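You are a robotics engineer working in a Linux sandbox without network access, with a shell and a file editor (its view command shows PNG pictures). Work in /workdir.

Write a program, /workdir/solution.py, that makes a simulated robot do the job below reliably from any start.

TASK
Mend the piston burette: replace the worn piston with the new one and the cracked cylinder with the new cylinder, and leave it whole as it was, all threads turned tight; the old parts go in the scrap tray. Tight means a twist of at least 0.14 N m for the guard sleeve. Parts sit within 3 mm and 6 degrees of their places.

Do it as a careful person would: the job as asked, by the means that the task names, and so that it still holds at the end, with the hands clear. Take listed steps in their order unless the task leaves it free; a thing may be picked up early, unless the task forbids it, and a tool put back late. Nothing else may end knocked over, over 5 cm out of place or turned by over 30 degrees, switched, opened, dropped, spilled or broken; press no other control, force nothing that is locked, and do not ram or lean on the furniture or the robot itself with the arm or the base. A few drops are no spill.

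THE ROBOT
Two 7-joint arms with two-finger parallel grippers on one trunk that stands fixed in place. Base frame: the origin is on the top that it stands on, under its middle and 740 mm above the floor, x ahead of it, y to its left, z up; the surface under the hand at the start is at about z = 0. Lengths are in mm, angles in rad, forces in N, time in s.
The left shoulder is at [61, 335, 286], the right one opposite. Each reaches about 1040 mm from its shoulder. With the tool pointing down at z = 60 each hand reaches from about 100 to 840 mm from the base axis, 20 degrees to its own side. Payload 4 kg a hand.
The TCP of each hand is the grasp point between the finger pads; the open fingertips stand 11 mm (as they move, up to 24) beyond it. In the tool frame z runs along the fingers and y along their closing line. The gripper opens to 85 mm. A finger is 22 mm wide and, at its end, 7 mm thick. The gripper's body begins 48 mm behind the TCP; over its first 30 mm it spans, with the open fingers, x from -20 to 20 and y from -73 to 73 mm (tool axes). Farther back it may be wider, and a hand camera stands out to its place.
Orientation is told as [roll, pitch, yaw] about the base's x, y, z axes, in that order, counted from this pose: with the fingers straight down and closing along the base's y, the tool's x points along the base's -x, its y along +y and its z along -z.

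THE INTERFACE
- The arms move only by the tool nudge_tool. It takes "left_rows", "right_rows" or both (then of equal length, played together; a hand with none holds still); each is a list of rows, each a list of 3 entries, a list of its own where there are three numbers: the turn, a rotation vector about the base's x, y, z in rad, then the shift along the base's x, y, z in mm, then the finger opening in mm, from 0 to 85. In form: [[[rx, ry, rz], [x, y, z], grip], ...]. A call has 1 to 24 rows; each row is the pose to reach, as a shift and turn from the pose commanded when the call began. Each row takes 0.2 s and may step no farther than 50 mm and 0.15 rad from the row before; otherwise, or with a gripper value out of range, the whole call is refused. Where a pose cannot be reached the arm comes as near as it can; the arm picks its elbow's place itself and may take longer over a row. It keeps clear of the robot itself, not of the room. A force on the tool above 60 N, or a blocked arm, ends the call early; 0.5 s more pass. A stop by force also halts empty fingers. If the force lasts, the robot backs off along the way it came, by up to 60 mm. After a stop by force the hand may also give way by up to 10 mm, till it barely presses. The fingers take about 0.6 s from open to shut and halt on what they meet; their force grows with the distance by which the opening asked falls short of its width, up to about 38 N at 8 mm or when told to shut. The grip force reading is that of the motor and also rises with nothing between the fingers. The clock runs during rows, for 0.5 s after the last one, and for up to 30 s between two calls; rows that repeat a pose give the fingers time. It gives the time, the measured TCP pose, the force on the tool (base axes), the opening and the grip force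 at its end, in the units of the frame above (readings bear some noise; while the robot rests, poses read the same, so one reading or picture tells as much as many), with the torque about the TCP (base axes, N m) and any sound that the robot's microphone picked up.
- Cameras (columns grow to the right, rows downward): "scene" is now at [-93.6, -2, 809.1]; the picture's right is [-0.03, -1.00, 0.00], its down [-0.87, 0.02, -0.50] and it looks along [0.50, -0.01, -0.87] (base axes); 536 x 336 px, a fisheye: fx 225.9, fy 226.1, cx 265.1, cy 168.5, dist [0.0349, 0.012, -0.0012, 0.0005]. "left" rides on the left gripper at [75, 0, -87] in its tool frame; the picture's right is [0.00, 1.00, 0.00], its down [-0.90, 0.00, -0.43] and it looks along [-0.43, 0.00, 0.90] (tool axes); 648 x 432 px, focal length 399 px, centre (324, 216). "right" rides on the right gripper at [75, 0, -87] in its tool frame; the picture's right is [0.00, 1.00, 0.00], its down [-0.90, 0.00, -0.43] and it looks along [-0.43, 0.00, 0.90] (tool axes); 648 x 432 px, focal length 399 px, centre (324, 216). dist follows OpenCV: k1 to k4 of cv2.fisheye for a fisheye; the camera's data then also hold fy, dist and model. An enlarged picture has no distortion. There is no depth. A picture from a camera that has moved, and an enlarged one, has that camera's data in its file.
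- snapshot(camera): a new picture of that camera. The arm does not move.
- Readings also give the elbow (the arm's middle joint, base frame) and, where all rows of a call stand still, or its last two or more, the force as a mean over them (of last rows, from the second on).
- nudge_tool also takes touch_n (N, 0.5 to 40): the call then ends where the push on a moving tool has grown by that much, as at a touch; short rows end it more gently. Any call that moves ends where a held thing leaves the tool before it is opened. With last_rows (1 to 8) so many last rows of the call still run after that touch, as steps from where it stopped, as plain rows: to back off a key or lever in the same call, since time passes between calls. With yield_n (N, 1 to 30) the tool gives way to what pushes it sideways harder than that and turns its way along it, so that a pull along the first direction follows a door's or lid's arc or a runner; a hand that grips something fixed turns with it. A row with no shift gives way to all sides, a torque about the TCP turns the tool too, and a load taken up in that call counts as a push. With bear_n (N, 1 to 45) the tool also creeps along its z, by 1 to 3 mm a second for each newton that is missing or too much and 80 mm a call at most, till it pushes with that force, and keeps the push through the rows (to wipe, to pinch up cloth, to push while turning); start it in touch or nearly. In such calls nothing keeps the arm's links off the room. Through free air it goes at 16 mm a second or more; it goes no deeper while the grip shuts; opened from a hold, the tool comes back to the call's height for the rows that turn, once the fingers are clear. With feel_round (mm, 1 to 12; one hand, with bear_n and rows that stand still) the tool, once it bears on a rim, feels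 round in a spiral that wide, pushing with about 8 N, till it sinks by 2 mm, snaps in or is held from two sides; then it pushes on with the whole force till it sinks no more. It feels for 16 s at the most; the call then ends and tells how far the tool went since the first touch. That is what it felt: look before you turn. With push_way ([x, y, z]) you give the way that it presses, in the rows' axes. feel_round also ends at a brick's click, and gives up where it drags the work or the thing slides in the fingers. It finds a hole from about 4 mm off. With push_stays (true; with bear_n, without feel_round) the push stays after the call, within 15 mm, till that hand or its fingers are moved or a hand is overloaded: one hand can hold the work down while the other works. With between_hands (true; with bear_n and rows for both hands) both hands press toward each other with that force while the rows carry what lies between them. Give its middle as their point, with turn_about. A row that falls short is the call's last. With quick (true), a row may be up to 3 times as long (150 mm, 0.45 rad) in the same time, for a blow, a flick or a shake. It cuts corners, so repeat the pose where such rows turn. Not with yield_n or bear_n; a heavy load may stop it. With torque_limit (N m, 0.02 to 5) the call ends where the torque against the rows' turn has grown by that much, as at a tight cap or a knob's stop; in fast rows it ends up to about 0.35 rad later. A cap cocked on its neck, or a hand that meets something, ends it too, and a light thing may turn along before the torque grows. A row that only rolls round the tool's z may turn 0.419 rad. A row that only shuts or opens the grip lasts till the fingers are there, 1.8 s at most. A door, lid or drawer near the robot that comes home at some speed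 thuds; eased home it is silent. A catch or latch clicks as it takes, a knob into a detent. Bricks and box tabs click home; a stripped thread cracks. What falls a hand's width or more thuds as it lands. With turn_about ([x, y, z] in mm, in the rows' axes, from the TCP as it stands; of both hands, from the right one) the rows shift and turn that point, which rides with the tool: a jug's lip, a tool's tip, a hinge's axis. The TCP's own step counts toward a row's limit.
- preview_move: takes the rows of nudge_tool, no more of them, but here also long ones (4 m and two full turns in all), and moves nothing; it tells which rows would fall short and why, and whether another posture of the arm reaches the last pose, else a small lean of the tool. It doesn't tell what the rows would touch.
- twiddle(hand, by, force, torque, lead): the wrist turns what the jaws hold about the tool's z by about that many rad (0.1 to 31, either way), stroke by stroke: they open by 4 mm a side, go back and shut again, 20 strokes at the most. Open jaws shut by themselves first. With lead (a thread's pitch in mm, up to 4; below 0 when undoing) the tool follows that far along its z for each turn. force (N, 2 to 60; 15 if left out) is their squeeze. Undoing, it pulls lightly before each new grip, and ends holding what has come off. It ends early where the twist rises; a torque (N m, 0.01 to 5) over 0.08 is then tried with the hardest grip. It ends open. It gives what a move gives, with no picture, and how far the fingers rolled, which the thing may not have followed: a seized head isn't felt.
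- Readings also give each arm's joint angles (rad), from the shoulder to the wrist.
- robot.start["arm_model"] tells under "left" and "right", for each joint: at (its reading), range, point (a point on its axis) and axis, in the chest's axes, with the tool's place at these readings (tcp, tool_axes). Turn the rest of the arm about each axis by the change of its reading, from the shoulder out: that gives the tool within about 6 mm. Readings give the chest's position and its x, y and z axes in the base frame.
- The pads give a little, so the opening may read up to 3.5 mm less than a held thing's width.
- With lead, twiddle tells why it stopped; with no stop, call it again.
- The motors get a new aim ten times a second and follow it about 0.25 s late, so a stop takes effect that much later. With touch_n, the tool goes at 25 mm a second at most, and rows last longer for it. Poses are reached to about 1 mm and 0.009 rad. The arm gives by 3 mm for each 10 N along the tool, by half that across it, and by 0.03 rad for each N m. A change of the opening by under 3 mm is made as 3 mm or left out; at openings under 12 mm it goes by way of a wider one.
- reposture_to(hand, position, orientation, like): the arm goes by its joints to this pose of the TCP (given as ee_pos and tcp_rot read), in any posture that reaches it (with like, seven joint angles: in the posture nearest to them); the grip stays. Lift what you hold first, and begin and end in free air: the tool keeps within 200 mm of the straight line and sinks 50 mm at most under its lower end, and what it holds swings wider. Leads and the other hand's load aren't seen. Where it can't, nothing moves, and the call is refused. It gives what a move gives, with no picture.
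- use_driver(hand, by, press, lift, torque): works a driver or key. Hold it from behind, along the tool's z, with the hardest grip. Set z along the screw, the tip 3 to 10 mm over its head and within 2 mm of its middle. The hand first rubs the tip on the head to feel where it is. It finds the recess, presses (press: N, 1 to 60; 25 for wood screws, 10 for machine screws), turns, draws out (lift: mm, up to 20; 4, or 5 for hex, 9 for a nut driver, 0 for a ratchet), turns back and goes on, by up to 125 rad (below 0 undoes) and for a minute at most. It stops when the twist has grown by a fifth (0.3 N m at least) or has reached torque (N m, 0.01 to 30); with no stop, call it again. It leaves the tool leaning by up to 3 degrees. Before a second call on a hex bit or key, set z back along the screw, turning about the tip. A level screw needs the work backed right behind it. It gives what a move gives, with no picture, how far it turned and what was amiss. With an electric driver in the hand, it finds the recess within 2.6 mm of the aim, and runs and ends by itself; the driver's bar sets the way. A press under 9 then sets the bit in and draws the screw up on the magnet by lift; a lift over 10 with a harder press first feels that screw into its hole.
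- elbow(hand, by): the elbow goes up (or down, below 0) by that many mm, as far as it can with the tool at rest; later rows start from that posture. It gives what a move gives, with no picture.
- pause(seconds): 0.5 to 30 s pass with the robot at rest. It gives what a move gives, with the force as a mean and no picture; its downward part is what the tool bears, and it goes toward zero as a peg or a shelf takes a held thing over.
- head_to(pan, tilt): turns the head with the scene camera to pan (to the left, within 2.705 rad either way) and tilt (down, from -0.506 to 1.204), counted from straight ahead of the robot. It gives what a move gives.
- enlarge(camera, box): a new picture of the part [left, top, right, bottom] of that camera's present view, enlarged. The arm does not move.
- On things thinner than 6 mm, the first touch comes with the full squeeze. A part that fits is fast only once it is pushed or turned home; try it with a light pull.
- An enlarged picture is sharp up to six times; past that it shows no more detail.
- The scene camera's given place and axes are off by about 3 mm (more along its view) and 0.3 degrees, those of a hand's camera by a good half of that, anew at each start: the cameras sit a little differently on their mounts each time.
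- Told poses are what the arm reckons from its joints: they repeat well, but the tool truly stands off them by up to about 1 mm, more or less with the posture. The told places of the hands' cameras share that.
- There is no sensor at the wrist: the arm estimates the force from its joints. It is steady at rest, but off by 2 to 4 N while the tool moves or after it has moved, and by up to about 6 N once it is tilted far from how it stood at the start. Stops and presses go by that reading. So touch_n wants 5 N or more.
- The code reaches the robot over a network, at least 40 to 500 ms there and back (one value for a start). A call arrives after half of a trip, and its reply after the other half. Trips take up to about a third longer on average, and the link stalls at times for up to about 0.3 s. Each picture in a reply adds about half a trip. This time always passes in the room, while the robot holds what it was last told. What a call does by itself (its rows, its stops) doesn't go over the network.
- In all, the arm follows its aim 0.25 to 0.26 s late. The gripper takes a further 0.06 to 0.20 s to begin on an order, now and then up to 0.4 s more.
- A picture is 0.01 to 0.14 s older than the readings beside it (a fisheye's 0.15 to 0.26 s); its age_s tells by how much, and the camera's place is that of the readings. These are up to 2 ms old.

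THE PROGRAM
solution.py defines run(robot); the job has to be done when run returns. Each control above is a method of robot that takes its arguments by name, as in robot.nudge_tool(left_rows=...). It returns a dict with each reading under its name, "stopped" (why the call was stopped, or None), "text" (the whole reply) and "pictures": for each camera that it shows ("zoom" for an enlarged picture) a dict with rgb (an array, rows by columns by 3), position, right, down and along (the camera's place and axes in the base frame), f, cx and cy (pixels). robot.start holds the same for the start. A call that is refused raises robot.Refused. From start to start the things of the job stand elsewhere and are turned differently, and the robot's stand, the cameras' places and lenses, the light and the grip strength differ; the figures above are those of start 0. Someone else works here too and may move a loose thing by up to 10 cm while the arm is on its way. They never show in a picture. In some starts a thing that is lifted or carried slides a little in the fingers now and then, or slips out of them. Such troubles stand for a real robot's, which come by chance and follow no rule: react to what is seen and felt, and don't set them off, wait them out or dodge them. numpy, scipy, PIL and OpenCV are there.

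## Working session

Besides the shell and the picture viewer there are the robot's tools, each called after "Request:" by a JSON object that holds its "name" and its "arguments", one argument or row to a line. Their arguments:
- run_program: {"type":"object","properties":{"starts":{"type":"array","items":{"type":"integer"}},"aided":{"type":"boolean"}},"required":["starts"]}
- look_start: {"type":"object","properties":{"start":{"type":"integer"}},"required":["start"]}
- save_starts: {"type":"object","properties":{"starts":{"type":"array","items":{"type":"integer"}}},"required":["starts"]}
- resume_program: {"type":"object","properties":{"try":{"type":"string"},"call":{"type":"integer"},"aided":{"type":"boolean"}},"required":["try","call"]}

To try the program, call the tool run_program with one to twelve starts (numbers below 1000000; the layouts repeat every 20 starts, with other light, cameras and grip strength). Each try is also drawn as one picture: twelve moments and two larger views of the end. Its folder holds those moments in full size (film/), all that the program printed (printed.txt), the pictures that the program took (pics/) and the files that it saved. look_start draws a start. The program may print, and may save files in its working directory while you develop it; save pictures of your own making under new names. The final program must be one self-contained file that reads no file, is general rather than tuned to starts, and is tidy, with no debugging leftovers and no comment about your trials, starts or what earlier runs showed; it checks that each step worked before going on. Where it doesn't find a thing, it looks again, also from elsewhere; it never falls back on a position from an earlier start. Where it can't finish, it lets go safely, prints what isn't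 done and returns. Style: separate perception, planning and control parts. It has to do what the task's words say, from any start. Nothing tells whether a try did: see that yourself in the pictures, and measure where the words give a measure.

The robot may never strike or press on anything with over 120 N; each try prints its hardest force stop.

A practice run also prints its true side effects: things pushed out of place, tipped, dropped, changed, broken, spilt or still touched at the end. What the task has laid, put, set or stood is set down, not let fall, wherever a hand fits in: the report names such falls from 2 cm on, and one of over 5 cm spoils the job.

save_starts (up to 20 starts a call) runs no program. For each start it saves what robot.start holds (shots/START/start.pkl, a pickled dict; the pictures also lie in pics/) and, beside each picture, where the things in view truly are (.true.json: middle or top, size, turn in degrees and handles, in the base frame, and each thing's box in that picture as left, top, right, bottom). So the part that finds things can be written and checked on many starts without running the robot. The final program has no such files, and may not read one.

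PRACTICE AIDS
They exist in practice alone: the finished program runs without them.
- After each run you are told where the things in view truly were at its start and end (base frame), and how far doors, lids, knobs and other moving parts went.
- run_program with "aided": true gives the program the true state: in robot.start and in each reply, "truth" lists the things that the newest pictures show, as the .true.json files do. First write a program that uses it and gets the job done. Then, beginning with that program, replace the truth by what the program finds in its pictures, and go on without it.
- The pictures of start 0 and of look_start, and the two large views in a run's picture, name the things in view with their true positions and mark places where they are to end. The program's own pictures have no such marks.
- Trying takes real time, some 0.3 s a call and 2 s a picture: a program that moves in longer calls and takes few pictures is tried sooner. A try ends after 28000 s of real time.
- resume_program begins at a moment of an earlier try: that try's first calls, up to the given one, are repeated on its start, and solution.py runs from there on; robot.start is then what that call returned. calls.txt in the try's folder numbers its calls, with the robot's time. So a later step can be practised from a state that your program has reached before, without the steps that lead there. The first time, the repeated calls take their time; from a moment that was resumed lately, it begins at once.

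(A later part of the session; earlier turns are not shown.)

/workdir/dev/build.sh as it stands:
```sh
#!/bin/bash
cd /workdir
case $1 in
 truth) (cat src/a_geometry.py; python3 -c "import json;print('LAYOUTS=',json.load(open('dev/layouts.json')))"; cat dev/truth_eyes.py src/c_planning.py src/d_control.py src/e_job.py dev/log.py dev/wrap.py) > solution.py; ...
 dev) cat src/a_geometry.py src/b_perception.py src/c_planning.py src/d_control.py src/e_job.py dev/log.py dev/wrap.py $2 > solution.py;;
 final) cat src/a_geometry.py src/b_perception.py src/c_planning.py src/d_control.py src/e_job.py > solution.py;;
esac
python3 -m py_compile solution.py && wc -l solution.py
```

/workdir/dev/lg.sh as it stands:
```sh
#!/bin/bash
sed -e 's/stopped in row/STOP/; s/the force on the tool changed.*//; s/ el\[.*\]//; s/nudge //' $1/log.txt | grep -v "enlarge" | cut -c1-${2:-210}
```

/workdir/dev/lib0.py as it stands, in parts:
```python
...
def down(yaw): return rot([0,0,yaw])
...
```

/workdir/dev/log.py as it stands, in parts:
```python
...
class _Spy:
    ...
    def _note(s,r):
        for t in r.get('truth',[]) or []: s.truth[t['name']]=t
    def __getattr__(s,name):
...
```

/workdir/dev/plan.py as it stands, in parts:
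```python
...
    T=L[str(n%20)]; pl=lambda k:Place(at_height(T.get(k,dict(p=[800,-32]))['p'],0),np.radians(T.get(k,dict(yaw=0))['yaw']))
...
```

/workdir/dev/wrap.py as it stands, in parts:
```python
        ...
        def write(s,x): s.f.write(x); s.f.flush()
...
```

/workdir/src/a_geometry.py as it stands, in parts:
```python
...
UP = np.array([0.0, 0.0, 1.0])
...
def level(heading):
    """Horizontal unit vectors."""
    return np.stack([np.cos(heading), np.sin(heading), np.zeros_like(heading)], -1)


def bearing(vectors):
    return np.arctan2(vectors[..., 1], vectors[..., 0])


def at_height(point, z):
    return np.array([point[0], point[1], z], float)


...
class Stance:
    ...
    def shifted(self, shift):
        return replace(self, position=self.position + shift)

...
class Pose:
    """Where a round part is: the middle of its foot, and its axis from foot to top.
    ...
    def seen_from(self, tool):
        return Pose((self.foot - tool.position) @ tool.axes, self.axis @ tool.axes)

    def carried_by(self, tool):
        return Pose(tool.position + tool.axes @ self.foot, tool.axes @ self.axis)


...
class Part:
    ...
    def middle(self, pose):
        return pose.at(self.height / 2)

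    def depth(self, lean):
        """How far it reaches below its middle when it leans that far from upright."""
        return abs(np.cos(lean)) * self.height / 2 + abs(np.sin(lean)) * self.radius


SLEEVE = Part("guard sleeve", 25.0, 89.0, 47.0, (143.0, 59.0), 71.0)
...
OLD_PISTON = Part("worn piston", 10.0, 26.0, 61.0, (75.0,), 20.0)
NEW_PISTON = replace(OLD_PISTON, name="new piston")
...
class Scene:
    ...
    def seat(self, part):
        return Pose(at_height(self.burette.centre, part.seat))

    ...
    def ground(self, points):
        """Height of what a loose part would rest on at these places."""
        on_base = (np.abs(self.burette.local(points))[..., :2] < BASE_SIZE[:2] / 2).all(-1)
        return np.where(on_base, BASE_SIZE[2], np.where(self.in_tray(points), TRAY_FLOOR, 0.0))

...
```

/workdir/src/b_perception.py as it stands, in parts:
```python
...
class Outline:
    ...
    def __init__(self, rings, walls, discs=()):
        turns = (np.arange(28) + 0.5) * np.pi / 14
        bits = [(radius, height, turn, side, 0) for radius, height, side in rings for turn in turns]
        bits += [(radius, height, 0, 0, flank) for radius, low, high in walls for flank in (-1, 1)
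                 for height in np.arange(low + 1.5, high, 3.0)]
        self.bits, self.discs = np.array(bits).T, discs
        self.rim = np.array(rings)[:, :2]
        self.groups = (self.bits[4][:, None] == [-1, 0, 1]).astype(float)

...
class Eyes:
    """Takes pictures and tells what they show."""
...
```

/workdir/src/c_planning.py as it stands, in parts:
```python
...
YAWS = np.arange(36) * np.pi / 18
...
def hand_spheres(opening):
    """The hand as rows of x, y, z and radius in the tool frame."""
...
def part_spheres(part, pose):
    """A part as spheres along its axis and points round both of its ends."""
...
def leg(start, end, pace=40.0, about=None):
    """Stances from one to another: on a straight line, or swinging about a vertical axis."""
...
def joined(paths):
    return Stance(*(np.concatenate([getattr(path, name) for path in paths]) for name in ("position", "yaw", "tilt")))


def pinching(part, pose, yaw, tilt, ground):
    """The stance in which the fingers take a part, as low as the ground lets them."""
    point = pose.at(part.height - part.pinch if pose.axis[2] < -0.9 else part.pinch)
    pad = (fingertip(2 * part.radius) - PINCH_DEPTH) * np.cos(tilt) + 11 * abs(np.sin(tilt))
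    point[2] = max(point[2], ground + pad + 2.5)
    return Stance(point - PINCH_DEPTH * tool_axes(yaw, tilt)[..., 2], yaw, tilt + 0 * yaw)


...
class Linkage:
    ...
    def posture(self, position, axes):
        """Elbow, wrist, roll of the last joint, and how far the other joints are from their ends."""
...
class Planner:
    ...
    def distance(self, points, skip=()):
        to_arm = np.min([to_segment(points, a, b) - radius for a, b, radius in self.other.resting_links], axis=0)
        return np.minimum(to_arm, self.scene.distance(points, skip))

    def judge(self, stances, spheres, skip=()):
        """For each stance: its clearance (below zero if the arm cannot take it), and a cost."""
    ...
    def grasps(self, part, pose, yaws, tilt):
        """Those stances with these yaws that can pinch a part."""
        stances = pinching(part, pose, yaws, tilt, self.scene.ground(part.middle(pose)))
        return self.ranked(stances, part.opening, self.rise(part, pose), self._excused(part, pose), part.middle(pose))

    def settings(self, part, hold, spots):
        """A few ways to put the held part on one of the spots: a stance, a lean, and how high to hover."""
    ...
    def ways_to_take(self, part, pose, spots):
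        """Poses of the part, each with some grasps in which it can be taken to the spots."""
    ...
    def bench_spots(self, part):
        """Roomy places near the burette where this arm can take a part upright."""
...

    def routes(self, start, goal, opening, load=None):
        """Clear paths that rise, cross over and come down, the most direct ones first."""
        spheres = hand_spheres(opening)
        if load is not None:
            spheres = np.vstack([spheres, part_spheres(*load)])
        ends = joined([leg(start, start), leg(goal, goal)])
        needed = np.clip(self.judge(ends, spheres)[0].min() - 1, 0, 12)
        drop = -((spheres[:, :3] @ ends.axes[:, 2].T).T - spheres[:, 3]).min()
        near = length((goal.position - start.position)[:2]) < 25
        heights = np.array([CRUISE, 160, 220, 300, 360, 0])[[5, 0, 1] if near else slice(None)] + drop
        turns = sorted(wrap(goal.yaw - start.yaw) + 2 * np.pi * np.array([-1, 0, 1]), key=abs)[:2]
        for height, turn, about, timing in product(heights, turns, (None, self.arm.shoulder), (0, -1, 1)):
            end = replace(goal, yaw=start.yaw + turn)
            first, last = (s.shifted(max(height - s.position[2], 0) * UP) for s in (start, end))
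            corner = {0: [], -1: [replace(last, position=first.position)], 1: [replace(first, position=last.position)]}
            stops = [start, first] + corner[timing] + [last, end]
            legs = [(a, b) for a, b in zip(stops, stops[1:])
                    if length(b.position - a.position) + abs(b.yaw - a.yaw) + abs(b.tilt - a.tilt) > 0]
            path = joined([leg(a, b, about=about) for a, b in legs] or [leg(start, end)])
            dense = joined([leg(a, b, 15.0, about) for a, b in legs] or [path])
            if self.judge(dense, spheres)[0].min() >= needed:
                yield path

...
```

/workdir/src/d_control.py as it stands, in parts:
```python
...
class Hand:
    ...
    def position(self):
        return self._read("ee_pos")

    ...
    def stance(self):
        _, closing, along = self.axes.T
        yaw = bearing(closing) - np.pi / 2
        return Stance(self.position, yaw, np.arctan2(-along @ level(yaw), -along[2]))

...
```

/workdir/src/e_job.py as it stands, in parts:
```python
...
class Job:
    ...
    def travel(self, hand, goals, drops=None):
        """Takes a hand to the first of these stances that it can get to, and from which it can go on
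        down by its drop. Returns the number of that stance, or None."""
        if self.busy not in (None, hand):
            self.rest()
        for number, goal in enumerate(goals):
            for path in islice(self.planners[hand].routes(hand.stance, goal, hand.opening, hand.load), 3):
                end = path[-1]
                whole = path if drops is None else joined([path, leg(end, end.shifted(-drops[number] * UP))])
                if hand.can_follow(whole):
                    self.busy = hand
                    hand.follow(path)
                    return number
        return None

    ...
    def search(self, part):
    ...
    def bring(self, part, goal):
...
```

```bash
        middle = part.middle(hand.release())
        axis = (hand.hold.carried_by(hand).axis * ([0, 0, 1] if lean not in LYING else [1, 1, 0]))
        self.scene.parts[part] = Pose(at_height(middle, place[2] + part.depth(lean)) - part.height / 2 * unit(axis), unit(axis))

    def fit(self, hand, part, yaw):
        """Threads the held part onto the burette, feeling for the way in, and takes it home."""
        for mouth in part.mouths:
            for probe in PROBES:
                self.aim(hand, at_height(self.scene.burette.centre, mouth + 4) + probe, yaw, 0.0, within=0.6)
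                hand.feel(-10, 1.0, 7)
                if hand.bottom < mouth - 3.5:
                    break
                hand.lift(6)
            else:
                raise Setback(f"the {part.name} does not go on")
        height = part.seat + LOOSE_FIT.get(part, 0.0)
        if not self.lower(hand, height) or part == NEW_CYLINDER:
            hand.press(15)
        if hand.bottom > height + 3:
            raise Setback(f"the {part.name} does not go home")
        self.scene.parts[part] = Pose(at_height(self.scene.burette.centre, height))
        hand.release()
        if part == NEW_CYLINDER:
            self.press_home(hand, part, yaw)
        if part == SLEEVE:
            self.tighten(hand)

    def press_home(self, hand, part, yaw):
        """Presses on the cylinder's rim with the fingertips, harder and harder, until it is home."""
        opening = 2 * part.radius - 9.5
        home = Stance(self.scene.seat(part).at(part.height + fingertip(opening)), yaw)
        hand.move(home.shifted(20 * UP), pace=15)
        hand.set_fingers(opening)
        hand.move(home.shifted(13 * UP), within=0.6)
        for force in (30, 40, 45, 45):
            hand.feel(-16, 1.5, 8)
            hand.press(force)
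            if hand.position[2] < home.position[2] + 1:
                break
        self.scene.parts[part] = Pose(self.scene.seat(part).at(hand.position[2] - home.position[2]))
        hand.lift(8)
        hand.set_fingers(part.opening)

    # ---------------------------------------------------------------- the thread

    def regrip(self, hand, pose, yaw):
        """Winds the open hand back to that yaw and takes the sleeve anew."""
        if hand.part is not None:
            hand.release()
        start = hand.stance
        outward = bearing(start.position - self.arms[hand].shoulder) + np.pi
        goal = Stance(pose.at(SLEEVE.pinch + PINCH_DEPTH), yaw)
        hand.follow(leg(replace(start, yaw=outward + wrap(start.yaw - outward)), goal, 10))
        hand.move(goal, within=0.6)
        hand.grip(SLEEVE, pose)

    def thread_sweep(self, hand):
        over = Stance(self.scene.seat(SLEEVE).at(SLEEVE.pinch + PINCH_DEPTH), 0.0)
        return self.planners[hand].sweep(over, SLEEVE.opening)

    def unscrew(self, hand):
        """Turns the sleeve until a light pull lifts it off; it stays in the hand."""
        seat, (low, high), turns = self.scene.seat(SLEEVE), self.thread_sweep(hand), 0.0
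        while turns < 2 * THREAD_TURNS:
            self.regrip(hand, Pose(seat.at(THREAD_PITCH * min(turns, THREAD_TURNS))), low)
            turns += hand.screw(min(high - low, max(2 * np.pi * (THREAD_TURNS - turns) + 0.6, 2.0))) / (2 * np.pi)
            if turns > THREAD_TURNS and not hand.feel(10, 1.0, 9):
                self.screwed_on = False
                return
        raise Failure("the guard sleeve does not come off")

    def tighten(self, hand):
        """Runs the sleeve down, then turns it in small steps until it bears enough twist."""
        seat, (low, high) = self.scene.seat(SLEEVE), self.thread_sweep(hand)
        left, room, self.screwed_on = 2 * np.pi * THREAD_TURNS, 0.0, True
        while left > -4 * np.pi:
            if room < 0.1 or room < left + 0.8 < high - low:
                self.regrip(hand, Pose(seat.at(THREAD_PITCH * max(left, 0) / (2 * np.pi))), high)
                room = high - low
            went = hand.screw(-np.clip(left - 0.3, 0.05, room), torque_limit=0.8)
            left, room = left + went, room + went
            if left < 0.4 and hand.twist > TIGHT + 0.25:
                wound = hand.twist
                pose = hand.release()
                if wound - hand.twist > TIGHT:
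                    self.scene.parts[SLEEVE] = seat
                    return
                hand.grip(SLEEVE, pose)
        hand.release()
        raise Setback("the guard sleeve does not get tight")

    def withdraw(self):
        """Leaves the bench in a safe state, as far as that can be done."""
        for step in (self.stand_down, self.stand_down, self.rest):
            try:
                step()
            except (Failure, Setback) as trouble:
                print(f"While withdrawing: {trouble}.")


def run(robot):
    job = Job(robot)
    for number, (_, step) in enumerate(job.steps):
        try:
            step()
        except (Failure, Setback) as trouble:
            print(f"Stopped: {trouble}. Not done: {'; '.join(name for name, _ in job.steps[number:])}.")
            job.withdraw()
            return
    print("The burette is mended.")
E
python3 - <<'E'
a=open('/workdir/src/a_geometry.py').read()
a=a.replace('''    def seat(self, part):''','''    def shift(self, offset):
        self.burette, self.tray, self.leaflet = (replace(place, centre=place.centre + offset)
                                                 for place in (self.burette, self.tray, self.leaflet))
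        self.parts = {part: replace(pose, foot=pose.foot + offset) for part, pose in self.parts.items()}

    def seat(self, part):''')
open('/workdir/src/a_geometry.py','w').write(a)
d=open('/workdir/src/d_control.py').read()
d=d.replace('''        self.part = None
        self.hold = None
''','''        self.part, self.hold, self.dropped_at, self.is_down = None, None, None, False
''')
d=d.replace("lost, self.part = self.part, None","lost, self.part, self.dropped_at = self.part, None, self.position")
open('/workdir/src/d_control.py','w').write(d)
E
cat > dev/plan.py <<'E'
import sys,pickle,json,time
sys.path.insert(0,'/workdir/dev')
for f in ('a_geometry','c_planning'): exec(open(f'/workdir/src/{f}.py').read())
L=json.load(open('/workdir/dev/layouts.json'))
st=pickle.load(open('/workdir/shots/0/start.pkl','rb'))
ARMS={s:Linkage(st['arm_model'][s],np.array(st['chest position'])) for s in ('left','right')}
def setup(n):
    T=L[str(n%20)]; pl=lambda k:Place(at_height(T.get(k,dict(p=[800,-32]))['p'],0),np.radians(T.get(k,dict(yaw=0))['yaw']))
    sc=Scene(pl('guard sleeve'),pl('scrap tray'),pl('burette leaflet'),TRUNK+ARMS['left'].column+ARMS['right'].column)
    P={'left':Planner(sc,ARMS['left'],ARMS['right']),'right':Planner(sc,ARMS['right'],ARMS['left'])}
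    sides=sorted(P,key=lambda s:-P[s].upright_reach(sc.burette.centre))
    sc.parts={p:sc.seat(p) for p in (SLEEVE,HEAD,OLD_CYLINDER,OLD_PISTON)}
    for p in (NEW_PISTON,NEW_CYLINDER): sc.parts[p]=Pose(at_height(T[p.name]['p'],0))
    return sc,P,sides
def bring(sc,P,sides,part,goal):
    log=[]
    for _ in range(4):
        found=None
        for spots in P[sides[0]].stops(part,goal):
            for s in sides[:1 if spots.region==BURETTE else 2]:
                for pose,grasps in P[s].ways_to_take(part,sc.parts[part],spots):
                    h=grasps[0].shifted(P[s].rise(part,pose)*UP)
                    if next(P[s].routes(ARMS[s].rest,h,part.opening),False): found=(spots,s,pose,grasps[0]); break
                if found: break
            if found: break
        if not found: return log+['FAIL']
        spots,s,pose,g=found; hold=pose.seen_from(g); del sc.parts[part]
        stance,lean,rise=next(P[s].settings(part,hold,spots))
        sc.parts[part]=hold.carried_by(stance); log.append(f"{s[0]}{np.degrees(g.tilt):.0f}")
        if spots.region==goal and (lean==0 or goal==TRAY): return log
    return log+['LOOP']
SEQ=[(SLEEVE,BENCH),(HEAD,BENCH),(OLD_CYLINDER,TRAY),(OLD_PISTON,TRAY),(NEW_PISTON,BURETTE),(NEW_CYLINDER,BURETTE),(HEAD,BURETTE),(SLEEVE,BURETTE)]
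if __name__=='__main__':
    for n in range(20):
        t=time.time(); sc,P,sides=setup(n)
        v=[[len(P[s].views(sc.parts[p].foot)) for s in sides] for p in (NEW_PISTON,NEW_CYLINDER)]
        print(n,sides[0],v,*[','.join(bring(sc,P,sides,p,g)) for p,g in SEQ],f'{time.time()-t:.0f}s')
E
cd dev; OMP_NUM_THREADS=1 python3 plan.py
```

```text
0 left [[131, 127], [102, 87]] l0 l0 l0 l0 l0 l-15,l0 l0 l0 2s
1 left [[93, 101], [117, 121]] l0 l0 l0 l0 l-30,l0 l-15,l0 l0 l0 2s
2 right [[68, 54], [97, 93]] r0 r0 r-15 r-30 r0 r0 r0 r0 2s
3 right [[60, 61], [87, 80]] r0 r0 r0 r-15 r-15,r0 r-15,r0 r0 r0 5s
4 right [[134, 132], [114, 128]] r0 r0 r-15 r-30 r0 r0 r0 r0 2s
5 right [[90, 56], [118, 114]] r0 r0 r0 r-15 r-15,r0 r0 r0 r0 5s
6 right [[41, 53], [135, 136]] r0 r0 r0 r-15 r-15,r0 r0 r0 r0 3s
7 left [[129, 120], [64, 63]] l0 l0 l0 l0 l0 l-30,l0 l0 l0 2s
8 right [[123, 113], [36, 59]] r0 r0 r0 r-15 r0 r-15,r0 r0 r0 2s
9 right [[109, 94], [104, 96]] r0 r0 r0 r-15 r0 r0 r0 r0 2s
10 right [[97, 87], [38, 45]] r0 r0 r0 r-15 r0 r-30,r0 r0 r0 2s
11 right [[105, 129], [36, 67]] r0 r0 r0 r-15 r0 r-15,r0 r0 r0 2s
12 right [[109, 131], [99, 68]] r0 r0 r0 r-15 r0 r0 r0 r0 2s
13 right [[1, 57], [84, 85]] r0 r0 r0 r-15 FAIL r0 r0 r0 3s
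14 left [[134, 137], [103, 107]] l0 l0 l0 l0 l0 l-15,l0 l0 l0 2s
15 left [[139, 106], [134, 134]] l0 l0 l0 l0 l-15,l0 l0 l0 l0 2s
16 left [[120, 125], [127, 112]] l0 l0 l0 l0 l-15,l0 l0 l0 l0 2s
17 right [[66, 53], [32, 90]] r0 r0 r0 r-15 r0 r-15,r0 r0 r0 2s
18 left [[143, 139], [104, 94]] l0 l0 l0 l0 l0 l-15,l0 l0 l0 2s
19 right [[157, 153], [115, 127]] r0 r0 r-15 r-30 r0 r0 r0 r0 2s
```

```bash
cd /workdir/dev; cat > plan2.py <<'E'
from plan import *
sc,P,sides=setup(13); part=NEW_PISTON; pose=sc.parts[part]
for s in sides:
  for t in np.radians([0,-15,15,-30,30,-36,-42,-48,45,60,70,80]):
    st=pinching(part,pose,YAWS,t,0.0); sp=hand_spheres(part.opening+2)
    out=[]
    for k in range(36):
        g=[P[s].judge(st[k:k+1].shifted(r*UP),sp,[part])[0][0] for r in (0,19,38)]
        el,wr,roll,slack=ARMS[s].posture(st[k].position,st[k].axes)
        if g[0]>0: out.append(f"{k*10}:{g[0]:.0f}/{g[2]:.0f}(s{slack:.2f} r{roll:.1f})")
    print(s,round(np.degrees(t)),*out[::2])
spots=P['right'].bench_spots(part); print(spots.places[:8])
for s in sides:
  for pose,gr in P[s].ways_to_take(part,pose,spots): print(s,[ (round(np.degrees(g.yaw)),round(np.degrees(g.tilt)),bool(next(P[s].routes(ARMS[s].rest,g.shifted(38*UP),36),False))) for g in gr])
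E
python3 plan2.py
```

```text
right 0
right -15
right 15
right -30
right 30
right -36
right -42
right -48
right 45
right 60
right 70
right 80
left 0
left -15
left 15
left -30
left 30
left -36 280:20/20(s0.00 r-0.0) 300:23/23(s0.02 r-0.0) 320:15/15(s0.02 r0.0)
left -42 0:6/6(s0.03 r0.0) 260:13/13(s0.04 r-0.0) 280:20/20(s0.09 r-0.0) 300:23/23(s0.11 r-0.0) 320:15/15(s0.11 r0.0) 340:9/9(s0.08 r0.0)
left -48 0:7/7(s0.11 r0.0) 230:8/8(s0.02 r-0.1) 250:10/10(s0.10 r-0.0) 270:16/16(s0.15 r-0.0) 290:24/24(s0.19 r-0.0) 310:18/18(s0.20 r-0.0) 330:12/12(s0.18 r0.0) 350:8/8(s0.14 r0.0)
left 45
left 60
left 70
left 80
[[278.  80.   0.]
 [258.  80.   0.]
 [258. 100.   0.]
 [238.  80.   0.]
 [298.  20.   0.]
 [298.  60.   0.]
 [298.   0.   0.]
 [298. -20.   0.]]
```

```bash
cd /workdir/dev; cat > plan3.py <<'E'
from plan import *
sc,P,sides=setup(13); part=NEW_PISTON; pose=sc.parts[part]; p=P['left']; A=ARMS['left']
spots=P['right'].bench_spots(part)
t=np.radians(-42); gr=p.grasps(part,pose,YAWS,t); print([round(np.degrees(g.yaw)) for g in gr])
g=gr[0]; hold=pose.seen_from(g)
print('wrist',A.posture(g.position,g.axes)[1].round(), 'from rest',bool(next(p.routes(A.rest,g.shifted(38*UP),36),False)))
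for z in (0,38,100,160,220,300,400,500): print(z,[np.round(x,2) for x in A.posture(g.position+z*UP,g.axes)[1:]],p.judge(joined([leg(g.shifted(z*UP),g.shifted(z*UP))]),hand_spheres(36))[0].round())
for s,lean,rise in p.settings(part,hold,spots): print(s.position.round(),round(np.degrees(s.yaw)),A.posture(s.position,s.axes)[1].round())
print(A.upper,A.fore,A.hand)
E
python3 plan3.py
```

```text
[300, 290, 310, 280, 320, 270, 330, 260, 340, 250, 350, 0]
wrist [-103.  588.  257.] from rest True
0 [array([-102.89,  588.15,  257.44]), np.float64(-0.0), np.float64(0.11)] [7.]
38 [array([-102.89,  588.15,  295.44]), np.float64(0.01), np.float64(0.11)] [19.]
100 [array([-102.89,  588.15,  357.44]), np.float64(0.01), np.float64(0.13)] [25.]
160 [array([-102.89,  588.15,  417.44]), np.float64(0.02), np.float64(0.19)] [29.]
220 [array([-102.89,  588.15,  477.44]), np.float64(0.03), np.float64(0.28)] [23.]
300 [array([-102.89,  588.15,  557.44]), np.float64(0.04), np.float64(0.14)] [21.]
400 [array([-102.89,  588.15,  657.44]), np.float64(0.05), np.float64(-0.2)] [-1.]
500 [array([-102.89,  588.15,  757.44]), np.float64(0.06), np.float64(-0.52)] [-1.]
[280.  74.  27.] 110 [ 351. -121.  257.]
[261.  94.  27.] 120 [365. -85. 257.]
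[262.  95.  27.] 130 [395. -64. 257.]
[299.  13.  27.] 100 [ 335. -191.  257.]
420.85726796623106 314.35177747230887 309.50029079146276
```

```bash
cd /workdir; python3 - <<'E'
c=open('src/c_planning.py').read()
c=c.replace('''    def routes(self, start, goal, opening, load=None):
        """Clear paths that rise, cross over and come down, the most direct ones first."""
        spheres = hand_spheres(opening)
        if load is not None:
            spheres = np.vstack([spheres, part_spheres(*load)])
        ends = joined([leg(start, start), leg(goal, goal)])
''','''    def routes(self, start, goal, opening, load=None):
        """Clear paths, the most direct ones first, and at last one by way of the resting stance."""
        spheres = hand_spheres(opening)
        if load is not None:
            spheres = np.vstack([spheres, part_spheres(*load)])
        yield from islice(self._hops(start, goal, spheres), 3)
        for first in islice(self._hops(start, self.arm.rest, spheres), 1):
            for second in islice(self._hops(first[-1], goal, spheres), 2):
                yield joined([first, second])

    def _hops(self, start, goal, spheres):
        """Clear paths that rise, cross over and come down."""
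        ends = joined([leg(start, start), leg(goal, goal)])
''')
open('src/c_planning.py','w').write(c)
e=open('src/e_job.py').read()
e=e.replace("for path in islice(self.planners[hand].routes(hand.stance, goal, hand.opening, hand.load), 3):","for path in self.planners[hand].routes(hand.stance, goal, hand.opening, hand.load):")
open('src/e_job.py','w').write(e)
E
cd dev; cat > plan4.py <<'E'
from plan import *
from multiprocessing import Pool
from collections import Counter
def one(a):
    seed,mode=a; rng=np.random.default_rng(seed); n=seed%20; sc,P,sides=setup(n); k=rng.integers(0 if mode!='moved' else 4,8)
    for p,g in SEQ[:k]:
        if bring(sc,P,sides,p,g)[-1] in('FAIL','LOOP'): return (mode,n,'pre',p.name,None,None)
    part,goal=SEQ[k]; old=sc.parts.pop(part)
    for _ in range(200):
        d=level(rng.uniform(0,7))*(rng.uniform(40,100) if mode=='moved' else rng.uniform(0,150)); c=at_height(old.foot+d,0)
        ax=UP if mode=='moved' else -UP if mode=='inv' else level(rng.uniform(0,7))
        pose=Pose(c+part.depth(0 if mode!='lying' else np.pi/2)*UP-ax*part.height/2,ax)
        sp=part_spheres(part,pose)
        if sc.ground(c)==0 and (sc.distance(sp[:,:3])-sp[:,3]).min()>(10 if mode=='moved' else 2): break
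    if mode=='inv' and part not in (NEW_PISTON,OLD_PISTON,SLEEVE): return None
    sc.parts[part]=pose; t=time.time(); log=bring(sc,P,sides,part,goal)
    return (mode,n,log[-1] if log[-1] in('FAIL','LOOP') else 'ok',part.name,c[:2].round().tolist(),log,round(np.degrees(bearing(ax))),round(float(sc.distance(c+10*UP,[part]))),round(time.time()-t))
if __name__=='__main__':
    jobs=[(s,m) for m in sys.argv[2:] for s in range(int(sys.argv[1]))]
    with Pool(2) as Q: R=[r for r in Q.map(one,jobs,2) if r]
    print(Counter((r[0],r[2]) for r in R)); print(Counter(len(r[5]) for r in R if r[2]=='ok'), 'max t',max(r[-1] for r in R if r[2]!='pre'))
    for r in R:
        if r[2]!='ok': print(r)
E
OMP_NUM_THREADS=1 python3 plan.py | sed -n 14p; time OMP_NUM_THREADS=1 python3 plan4.py 80 moved lying | head -50
```

```text
13 right [[1, 57], [84, 85]] r0 r0 r0 r-15 l-42,r0 r0 r0 r0 3s
Counter({('moved', 'ok'): 80, ('lying', 'ok'): 44, ('lying', 'FAIL'): 23, ('lying', 'LOOP'): 13})
Counter({1: 78, 2: 35, 3: 6, 4: 5}) max t 8
('lying', 0, 'LOOP', 'valve head', [246.0, -114.0], ['l0', 'l0', 'l0', 'l0', 'LOOP'], 7, 40, 3)
('lying', 1, 'FAIL', 'worn piston', [229.0, 23.0], ['FAIL'], 11, 24, 0)
('lying', 2, 'FAIL', 'valve head', [316.0, -34.0], ['FAIL'], -96, 20, 0)
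('lying', 3, 'FAIL', 'valve head', [78.0, 240.0], ['FAIL'], -127, 45, 0)
('lying', 5, 'LOOP', 'new cylinder', [311.0, 157.0], ['r0', 'r0', 'r0', 'r0', 'LOOP'], 41, 48, 8)
('lying', 6, 'FAIL', 'worn piston', [285.0, 156.0], ['FAIL'], -90, 22, 0)
('lying', 7, 'FAIL', 'guard sleeve', [306.0, -64.0], ['FAIL'], 102, 43, 0)
('lying', 9, 'FAIL', 'worn piston', [220.0, 132.0], ['FAIL'], -48, 22, 0)
('lying', 11, 'LOOP', 'valve head', [123.0, 119.0], ['r0', 'r0', 'r0', 'r0', 'LOOP'], 12, 30, 2)
('lying', 13, 'FAIL', 'guard sleeve', [156.0, 89.0], ['FAIL'], 164, 27, 0)
('lying', 14, 'LOOP', 'valve head', [122.0, 61.0], ['r15', 'l0', 'l0', 'l0', 'LOOP'], -15, 31, 2)
('lying', 15, 'FAIL', 'guard sleeve', [211.0, -148.0], ['FAIL'], 18, 54, 0)
('lying', 16, 'LOOP', 'new piston', [213.0, 102.0], ['l-15', 'l0', 'l0', 'l0', 'LOOP'], 140, 58, 3)
('lying', 0, 'LOOP', 'guard sleeve', [90.0, -122.0], ['l0', 'l0', 'l0', 'l0', 'LOOP'], -150, 86, 7)
('lying', 3, 'FAIL', 'guard sleeve', [213.0, 207.0], ['FAIL'], -171, 24, 0)
('lying', 4, 'FAIL', 'worn piston', [468.0, -16.0], ['FAIL'], -157, 14, 0)
('lying', 5, 'FAIL', 'new piston', [173.0, 191.0], ['FAIL'], 148, 24, 0)
('lying', 6, 'LOOP', 'valve head', [327.0, -10.0], ['r0', 'r0', 'r0', 'r0', 'LOOP'], -74, 81, 3)
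('lying', 8, 'FAIL', 'new cylinder', [293.0, 325.0], ['FAIL'], 13, 31, 0)
('lying', 9, 'LOOP', 'guard sleeve', [80.0, 132.0], ['r0', 'r0', 'r0', 'r0', 'LOOP'], 158, 100, 6)
('lying', 11, 'LOOP', 'new piston', [364.0, 238.0], ['r0', 'r0', 'r0', 'r0', 'LOOP'], 21, 70, 2)
('lying', 12, 'FAIL', 'guard sleeve', [61.0, 87.0], ['FAIL'], 130, 51, 0)
('lying', 17, 'FAIL', 'valve head', [307.0, 115.0], ['FAIL'], 98, 43, 0)
('lying', 0, 'FAIL', 'new piston', [327.0, -228.0], ['FAIL'], 24, 24, 0)
('lying', 3, 'LOOP', 'new piston', [194.0, 292.0], ['r0', 'r0', 'r0', 'r0', 'LOOP'], -23, 66, 3)
('lying', 6, 'LOOP', 'new piston', [149.0, 274.0], ['r15', 'r0', 'r0', 'r0', 'LOOP'], -111, 58, 6)
('lying', 13, 'FAIL', 'valve head', [150.0, 54.0], ['FAIL'], -47, 28, 0)
('lying', 0, 'FAIL', 'valve head', [288.0, -20.0], ['FAIL'], 28, 25, 0)
('lying', 1, 'FAIL', 'worn piston', [372.0, -78.0], ['FAIL'], -76, 20, 0)
('lying', 5, 'LOOP', 'valve head', [93.0, 108.0], ['r15', 'r0', 'r0', 'r0', 'LOOP'], 11, 60, 3)
('lying', 7, 'FAIL', 'valve head', [137.0, -80.0], ['FAIL'], 119, 26, 0)
('lying', 8, 'FAIL', 'worn piston', [353.0, 66.0], ['FAIL'], -109, 40, 0)
('lying', 13, 'FAIL', 'valve head', [158.0, 85.0], ['FAIL'], -17, 31, 0)
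('lying', 14, 'FAIL', 'valve head', [119.0, -49.0], ['FAIL'], -92, 34, 0)
('lying', 16, 'LOOP', 'new piston', [311.0, 159.0], ['l-15', 'l0', 'l0', 'l0', 'LOOP'], -71, 44, 3)
('lying', 17, 'FAIL', 'guard sleeve', [102.0, 226.0], ['FAIL'], 32, 54, 0)
real	3m12.777s
user	6m12.493s
sys	0m7.335s
```

```bash
cd /workdir; cat > dev/probe.py <<'E'

# ---- development-only: logs what perception finds, next to the truth when there is one
def _wrap_eyes():
    def tr(s,part):
        t=[t for t in (s.robot.latest or []) if t['name']==part.name]
        return t[0] if t else None
    def err(s,part,pose):
        t=tr(s,part)
        if pose is None: return f"NONE truth {t and t['centre']}"
        return f"{part.middle(pose).round(1)} {pose.axis.round(2)}"+(f" err {(part.middle(pose)-t['centre']).round(1)} tilt {t['tilt']}" if t else '')
    last={}
    for n in ('on_ground','on_burette','near'):
        def mk(n,f):
            def g(self,*a,**k):
                r=f(self,*a,**k); last['s']=round(float(r[0]),2); return r
            return g
        setattr(Finder,n,mk(n,getattr(Finder,n)))
    def deco(n,f):
        def g(s,*a,**k):
            part=a[0] if n=='glimpse' else a[0].part if n=='grip' else a[1]
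            s.robot.tag=dict(kind=n,part=part.name,side=None if n=='glimpse' else a[0].side,mount=None if n=='glimpse' else s.lenses[a[0]].mount.copy(),
                 guess=(lambda p:(p.foot,p.axis))(a[0].hold.carried_by(a[0]) if n=='grip' else a[2] if n=='sight' else Pose(a[1] if n=='glimpse' else a[2])))
            r=f(s,*a,**k)
            pose=r[1] if n=='glimpse' else (r and r.carried_by(a[0])) if n=='grip' else r
            extra=f" moved {(r.foot-a[0].hold.foot).round(1)} {(r.axis-a[0].hold.axis).round(2)}" if n=='grip' and r else ''
            print(f"  EYE {n} {part.name} {last.get('s')} {err(s,part,pose)}{extra}")
            return r
        return g
    for n in ('glimpse','sight','spot','grip'): setattr(Eyes,n,deco(n,getattr(Eyes,n)))
    cal=Eyes.calibrate
    def c(s,hand,views,seat):
        m=s.lenses[hand].mount.copy(); r=cal(s,hand,views,seat); t=tr(s,SLEEVE); d=s.lenses[hand].mount-m
        print('  EYE calibrate',hand.side,'delta',d.round(1),'shift',r.round(1),'axis',(seat.foot+r).round(1),t and t['centre'],'res',[(f+ax@d-seat.foot-r).round(1).tolist() for f,e,ax in views])
        return r
    Eyes.calibrate=c
_wrap_eyes()
E
python3 - <<'E'
l=open('/workdir/dev/log.py').read()
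l=l.replace("for t in r.get('truth',[]) or []: s.truth[t['name']]=t","s.latest=r.get('truth')\n        for t in r.get('truth',[]) or []: s.truth[t['name']]=t")
open('/workdir/dev/log.py','w').write(l)
E
dev/build.sh dev dev/probe.py
```

```text
1668 solution.py
```

Request:
{"name": "run_program", "arguments": {
  "starts": [40],
  "aided": true
}}

```text
start 40: the program ran to its end; ended at 604 s after 284 calls; force stops 0; side effects: none; picture: runs/029_start40/film.png
truly, at the start (base frame, mm): new piston middle [307.0, -88.0, 13.0], turned -18.0 degrees; new cylinder middle [246.0, 267.0, 35.0], turned 38.0 degrees; guard sleeve middle [208.0, 0.0, 92.0], turned -90.0 degrees; scrap top [218.0, -250.0, 4.0], turned -90.0 degrees; burette leaflet middle [455.0, -46.0, 133.0], turned -90.0 degrees; scrap tray middle [218.0, -250.0, 14.0], turned -90.0 degrees
truly, at the end (base frame, mm): new piston middle [208.0, 0.0, 74.0], turned -97.0 degrees; valve head middle [208.0, 0.0, 125.0], turned -90.0 degrees; guard sleeve middle [208.0, 0.0, 92.0], turned 149.0 degrees; cracked cylinder middle [236.0, -220.0, 39.0], turned -130.0 degrees; scrap top [218.0, -250.0, 4.0], turned -90.0 degrees
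The burette is mended. cpu 21
```

```bash
cd /workdir; grep -E "EYE|^[A-Z]" runs/029_start40/log.txt | cut -c1-200; dev/lg.sh runs/029_start40 170 | grep -B3 -A3 "bear_n" | head -30
```

```text
  EYE calibrate right delta [1.2 0.3 0.5] shift [-0.7 -3.9  0. ] axis [ 2.081e+02 -2.000e-01  4.700e+01] [208.0, 0.0, 92.0] res [[0.0, -0.0, 0.6], [-0.2, 0.2, 0.2], [-0.1, -0.1, -0.0], [-0.0, 0.1, -0.
  EYE glimpse new piston 0.7 [308.2 -89.4  12.5] [0. 0. 1.] err [ 1.2 -1.4 -0.5] tilt 0
  EYE spot new piston 0.9 [307.3 -87.8  12.5] [0. 0. 1.] err [ 0.3  0.2 -0.5] tilt 0
  EYE glimpse new cylinder 0.38 [284.7 -84.2  34.3] [0. 0. 1.] err [  38.7 -351.2   -0.7] tilt 0
  EYE glimpse new cylinder 0.28 [-116.9   27.3   34.3] [0. 0. 1.] err [-362.9 -239.7   -0.7] tilt 0
  EYE glimpse new cylinder 0.13 [ 192.7 -149.    34.3] [0. 0. 1.] err [ -53.3 -416.    -0.7] tilt 0
  EYE glimpse new cylinder 0.59 [244.9 266.4  34.3] [0. 0. 1.] err [-1.1 -0.6 -0.7] tilt 0
  EYE spot new cylinder 0.74 [246.  267.4  34.3] [0. 0. 1.] err [ 0.   0.4 -0.7] tilt 0
  EYE sight guard sleeve 0.85 [208.2  -0.3  93. ] [0. 0. 1.] err [ 0.2 -0.3  1. ] tilt 0
  EYE grip guard sleeve 0.76 [ 2.087e+02 -1.000e-01  2.007e+02] [0. 0. 1.] err [ 0.7 -0.1 -0.3] tilt 0 moved [-0.1 -0.2  0.3] [-0.01 -0.    0.  ]
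  EYE grip guard sleeve 0.74 [127.9 140.2  94.5] [ 0. -0.  1.] err [-0.1 -0.8 -0.5] tilt 1 moved [ 0.4 -0.  -0.3] [-0.  0.  0.]
  EYE sight guard sleeve 0.77 [127.6 139.3  43.1] [0. 0. 1.] err [-0.4 -0.7 -1.9] tilt 0
  EYE sight valve head 0.89 [208.4  -0.4 125.5] [0. 0. 1.] err [ 0.4 -0.4  0.5] tilt 0
  EYE grip valve head 0.85 [207.9  -1.2 171.8] [-0.   -0.01  1.  ] err [-0.1 -1.2 -1.2] tilt 0 moved [-0.4  0.2  1. ] [-0.01 -0.    0.  ]
  EYE grip valve head 0.76 [268.3 140.4  65.3] [0. 0. 1.] err [ 0.3  0.4 -0.7] tilt 0 moved [ 0.3  0.2 -0.5] [ 0.01 -0.   -0.  ]
  EYE sight valve head 0.81 [268.5 139.9  17.3] [0. 0. 1.] err [-0.5 -0.1 -0.7] tilt 0
  EYE sight cracked cylinder 0.75 [208.4  -0.6  80.2] [0. 0. 1.] err [ 0.4 -0.6  0.2] tilt 0
  EYE grip cracked cylinder 0.81 [207.5  -1.3 135.4] [-0.   -0.01  1.  ] err [-0.5 -1.3 -0.6] tilt 0 moved [-0.8  0.2  1.5] [-0.  0.  0.]
  EYE grip cracked cylinder 0.77 [ 233.7 -221.5   85.2] [-0. -0.  1.] err [-1.3 -0.5 -1.8] tilt 0 moved [-0.   0.1  0.5] [-0. -0.  0.]
  EYE sight cracked cylinder 0.8 [ 235.1 -220.6   38.3] [0. 0. 1.] err [-0.9 -0.6 -0.7] tilt 0
  EYE sight worn piston 0.88 [2.075e+02 2.000e-01 7.370e+01] [0. 0. 1.] err [-0.5  0.2 -0.3] tilt 0
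  EYE grip worn piston 0.57 [208.1  -1.4 112.4] [0.   0.01 1.  ] err [-0.9 -1.4  0.4] tilt 1 moved [-1.3  0.2  1.5] [ 0.01 -0.   -0.01]
  EYE grip worn piston 0.62 [ 215.8 -272.4   54.3] [ 0. -0.  1.] err [-1.2  1.6 -0.7] tilt 0 moved [0.1 0.1 0.3] [-0.  0.  0.]
  EYE sight worn piston 0.86 [ 216.9 -273.6   16.5] [0. 0. 1.] err [-0.1  0.4 -0.5] tilt 0
  EYE sight new piston 0.84 [307.5 -88.   12.5] [0. 0. 1.] err [ 0.5  0.  -0.5] tilt 0
  EYE grip new piston 0.78 [307.7 -88.3  51. ] [-0.  0.  1.] err [ 0.7 -0.3 -1. ] tilt 0 moved [-0.4  0.2  0.5] [ 0.  0. -0.]
  EYE grip new piston 0.77 [209.1  -0.6 111.9] [0. 0. 1.] err [ 0.1 -0.6 -1.1] tilt 0 moved [ 0.2  0.2 -0.1] [0. 0. 0.]
  EYE sight new piston 0.84 [ 2.083e+02 -1.000e-01  7.420e+01] [0. 0. 1.] err [ 0.3 -0.1  0.2] tilt 0
  EYE sight new cylinder 0.66 [246.1 267.1  34.3] [0. 0. 1.] err [ 0.1  0.1 -0.7] tilt 0
  EYE grip new cylinder 0.71 [246.  266.1  80.9] [-0. -0.  1.] err [ 0.  -0.9 -1.1] tilt 0 moved [-0.8  0.2  1.1] [-0.  0.  0.]
  EYE grip new cylinder 0.67 [2.089e+02 1.000e-01 1.364e+02] [-0.  0.  1.] err [ 0.9  0.1 -0.6] tilt 0 moved [ 1.   0.4 -0.8] [ 0.  0. -0.]
  EYE sight new cylinder 0.84 [208.3  -0.   79.7] [0. 0. 1.] err [ 0.3 -0.  -0.3] tilt 0
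  EYE sight valve head 0.8 [269.  140.4  17.3] [0. 0. 1.] err [ 0.   0.4 -0.7] tilt 0
  EYE grip valve head 0.77 [268.5 139.5  65.4] [ 0. -0.  1.] err [ 0.5 -0.5  0.4] tilt 0 moved [-0.4  0.2 -0.3] [ 0. -0.  0.]
  EYE grip valve head 0.82 [208.8  -1.3 171.5] [-0.01 -0.01  1.  ] err [ 0.8 -1.3 -0.5] tilt 0 moved [-0.3  0.4  0.7] [-0.01 -0.    0.  ]
  EYE sight valve head 0.86 [ 2.084e+02 -1.000e-01  1.239e+02] [0. 0. 1.] err [ 0.4 -0.1 -1.1] tilt 0
  EYE sight guard sleeve 0.76 [127.6 139.5  43.1] [0. 0. 1.] err [-0.4 -0.5 -1.9] tilt 0
  EYE grip guard sleeve 0.75 [127.7 140.   94.3] [0. 0. 1.] err [ 0.7 -0.   0.3] tilt 0 moved [ 0.6  0.2 -1.5] [ 0.  0. -0.]
  EYE grip guard sleeve 0.82 [208.1  -0.8 201.3] [0. 0. 1.] err [ 0.1 -0.8 -0.7] tilt 0 moved [-0.2 -0.   0.3] [-0. -0. -0.]
  EYE grip guard sleeve 0.83 [2.079e+02 2.000e-01 1.816e+02] [0. 0. 1.] err [-0.1  0.2 -0.4] tilt 0 moved [ 0.  -0.  -0.1] [ 0. -0.  0.]
  EYE sight guard sleeve 0.89 [208.   -0.5  91.1] [0. 0. 1.] err [-0.  -0.5 -0.9] tilt 0
The burette is mended.
  #177 r10 {'touch_n': 7} t375.4 [208.5, -0.1, 145.8] [0.004, -0.004, -1.917] F[-0.4, -1.3, 0.5] Mz0.13 w25.8 g39.4 j7 -0.192
  #178 r5 {'touch_n': 14} t377.2 [207.8, 0.3, 126.7] [0.004, -0.004, -1.917] F[0.3, -0.9, -1.0] Mz-0.04 w25.8 g39.9 j7 -0.222
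  #179 r13 {'touch_n': 8} t380.4 [208.5, 0.4, 117.7] [0.003, -0.004, -1.918] F[-0.5, -0.6, 0.1] Mz0.11 w25.8 g40.4 j7 -0.234 STOP 12 (right hand): 
  #180 r10 {'bear_n': 15, 'yield_n': 1} t383.3 [208.8, 0.9, 114.7] [-0.005, -0.007, -1.916] F[0.0, -1.0, 14.6] Mz0.07 w25.8 g40.2 j7 -0.222
  #181 r8 {'bear_n': 2, 'yield_n': 1} t385.7 [208.9, 0.9, 114.7] [-0.005, -0.007, -1.916] F[-0.1, 0.4, 0.0] Mz0.01 w25.8 g39.6 j7 -0.222
  #182 r2  t387.1 [208.7, 0.5, 114.5] [-0.005, -0.007, -1.916] F[-0.5, -0.6, -0.1] Mz0.07 w41.5 g0.1 j7 -0.222
  #183 r5  t388.9 [207.9, -0.8, 158.4] [0.004, -0.004, -1.915] F[0.7, -0.5, -1.3] Mz-0.18 w41.5 g0.1 j7 -0.171
  #184 r2  t390.3 [208.0, -0.7, 158.4] [0.004, -0.004, -1.916] F[0.7, -0.5, -1.3] Mz-0.18 w16.7 g0.2 j7 -0.171
  #185 r1  t391.4 [207.6, -0.1, 151.4] [0.0, 0.002, -1.916] F[0.7, -1.6, 0.0] Mz0.07 w16.7 g0.1 j7 -0.176
  #186 r1  t392.4 [207.9, -0.4, 151.6] [0.0, 0.003, -1.916] F[0.6, -1.1, 0.1] Mz0.1 w16.7 g0.0 j7 -0.175
  #187 r11 {'touch_n': 8} t394.9 [208.3, -0.1, 144.6] [-0.002, 0.002, -1.916] F[0.2, -1.0, 1.7] Mz-0.01 w16.7 g0.1 j7 -0.183 STOP 8 (right hand): 
  #188 r10 {'bear_n': 30, 'yield_n': 1} t397.7 [207.0, 1.4, 139.1] [0.009, -0.024, -1.922] F[-1.8, -0.5, 29.7] Mz0.06 w13.9 g5.5 j7 -0.215
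  #189 r8 {'bear_n': 2, 'yield_n': 1} t399.3 [206.5, -0.6, 139.6] [0.005, -0.032, -1.923] F[0.8, -0.4, -1.5] Mz0.07 w16.3 g0.0 j7 -0.209 STOP 5 (right hand): the held thi
  #190 r1  t400.4 [206.3, -0.2, 148.2] [-0.003, -0.033, -1.923] F[0.6, -1.1, -1.3] Mz-0.09 w16.3 g0.0 j7 -0.187
  #191 r2  t402.2 [206.1, -0.4, 147.9] [-0.004, -0.035, -1.924] F[0.2, -1.2, -1.2] Mz-0.08 w42.5 g0.1 j7 -0.185
  #192 r4  t403.8 [205.9, -0.2, 194.6] [-0.004, -0.033, -1.923] F[0.7, -0.4, -1.5] Mz-0.12 w42.5 g0.0 j7 -0.133
```

View /workdir/runs/029_start40/film.png

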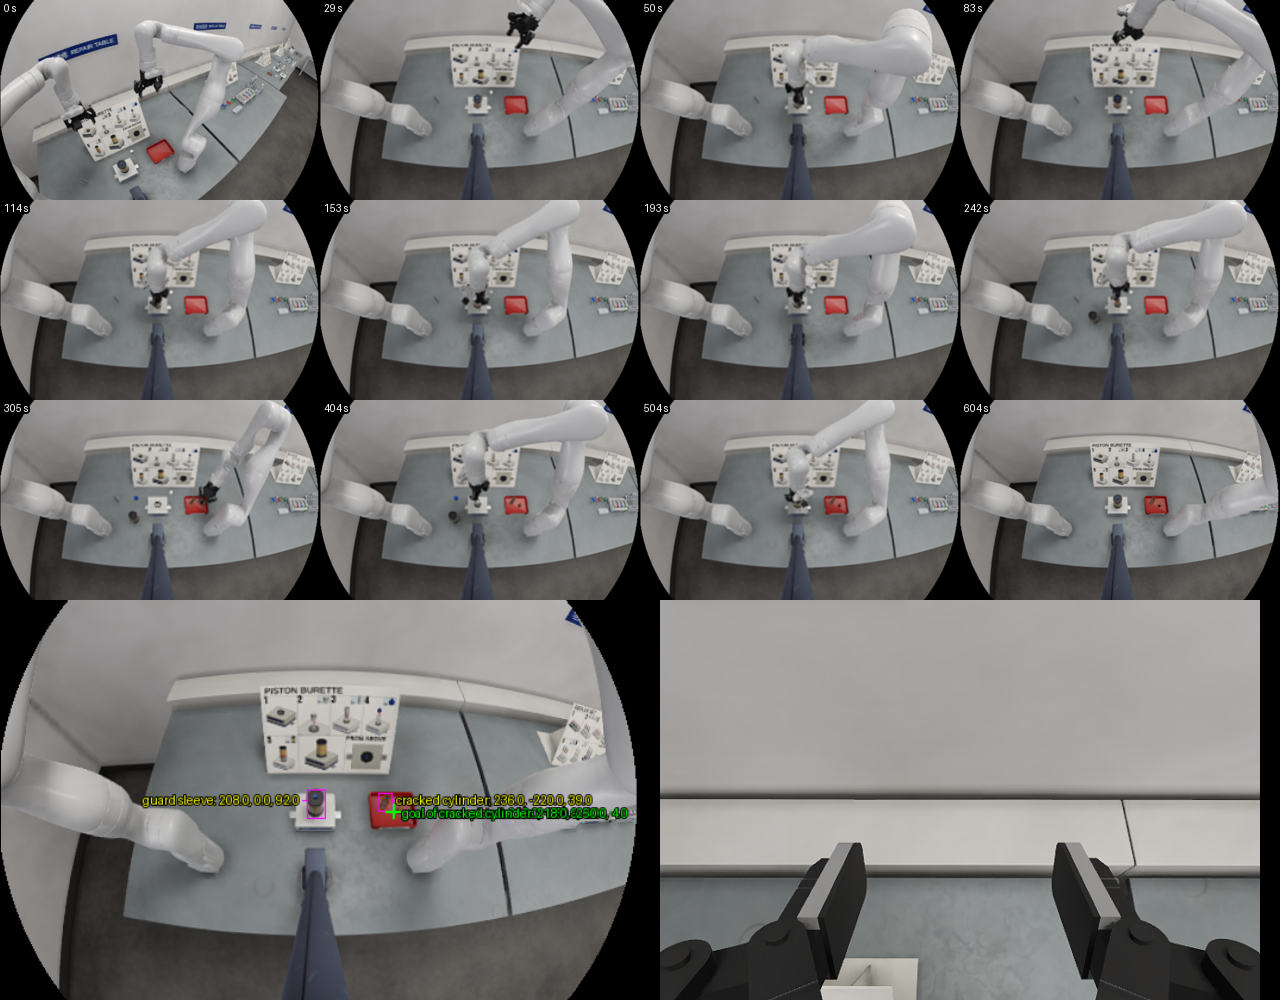

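```bash
cd /workdir; python3 - <<'E'
b=open('src/b_perception.py').read()
b=b.replace("self.rim = np.array(rings)[:, :2]","self.rim = np.array(rings + walls)[:, :2]")
open('src/b_perception.py','w').write(b)
p=open('dev/probe.py').read()
p=p.replace("_wrap_eyes()\n","np.set_printoptions(suppress=True)\n_wrap_eyes()\n") if 'suppress' not in p else p
p=p.replace("def np.set_printoptions(suppress=True)\n_wrap_eyes():","def _wrap_eyes():")
open('dev/probe.py','w').write(p)
E
cat > dev/end.py <<'E'
import sys,glob,re
for r in sorted(glob.glob(f'/workdir/runs/{sys.argv[1]}_*')):
    L=open(r+'/log.txt').read().split('\n')
    sc=[(float(m.group(2)),m.group(1)) for l in L for m in [re.match(r'  EYE ((?:sight|spot|grip) \D+) ([\d.-]+) ',l)] if m]
    errs=[(max(abs(float(x)) for x in m.group(2).split()),m.group(1)) for l in L for m in [re.match(r'  EYE ((?:sight|spot|grip) \D+) .* err \[(.*?)\]',l)] if m]
    print(r[-7:],'low',sorted(sc)[:2],'err',sorted(errs)[-1:], 'press',[re.search(r'\] \[',l) and l.split('] [')[0].split(', ')[-1] for l in L if "'bear_n': 2," in l],'|',' / '.join(l[:70] for l in L if l[:1].isupper()))
E
dev/build.sh dev dev/probe.py
```

```text
1669 solution.py
```

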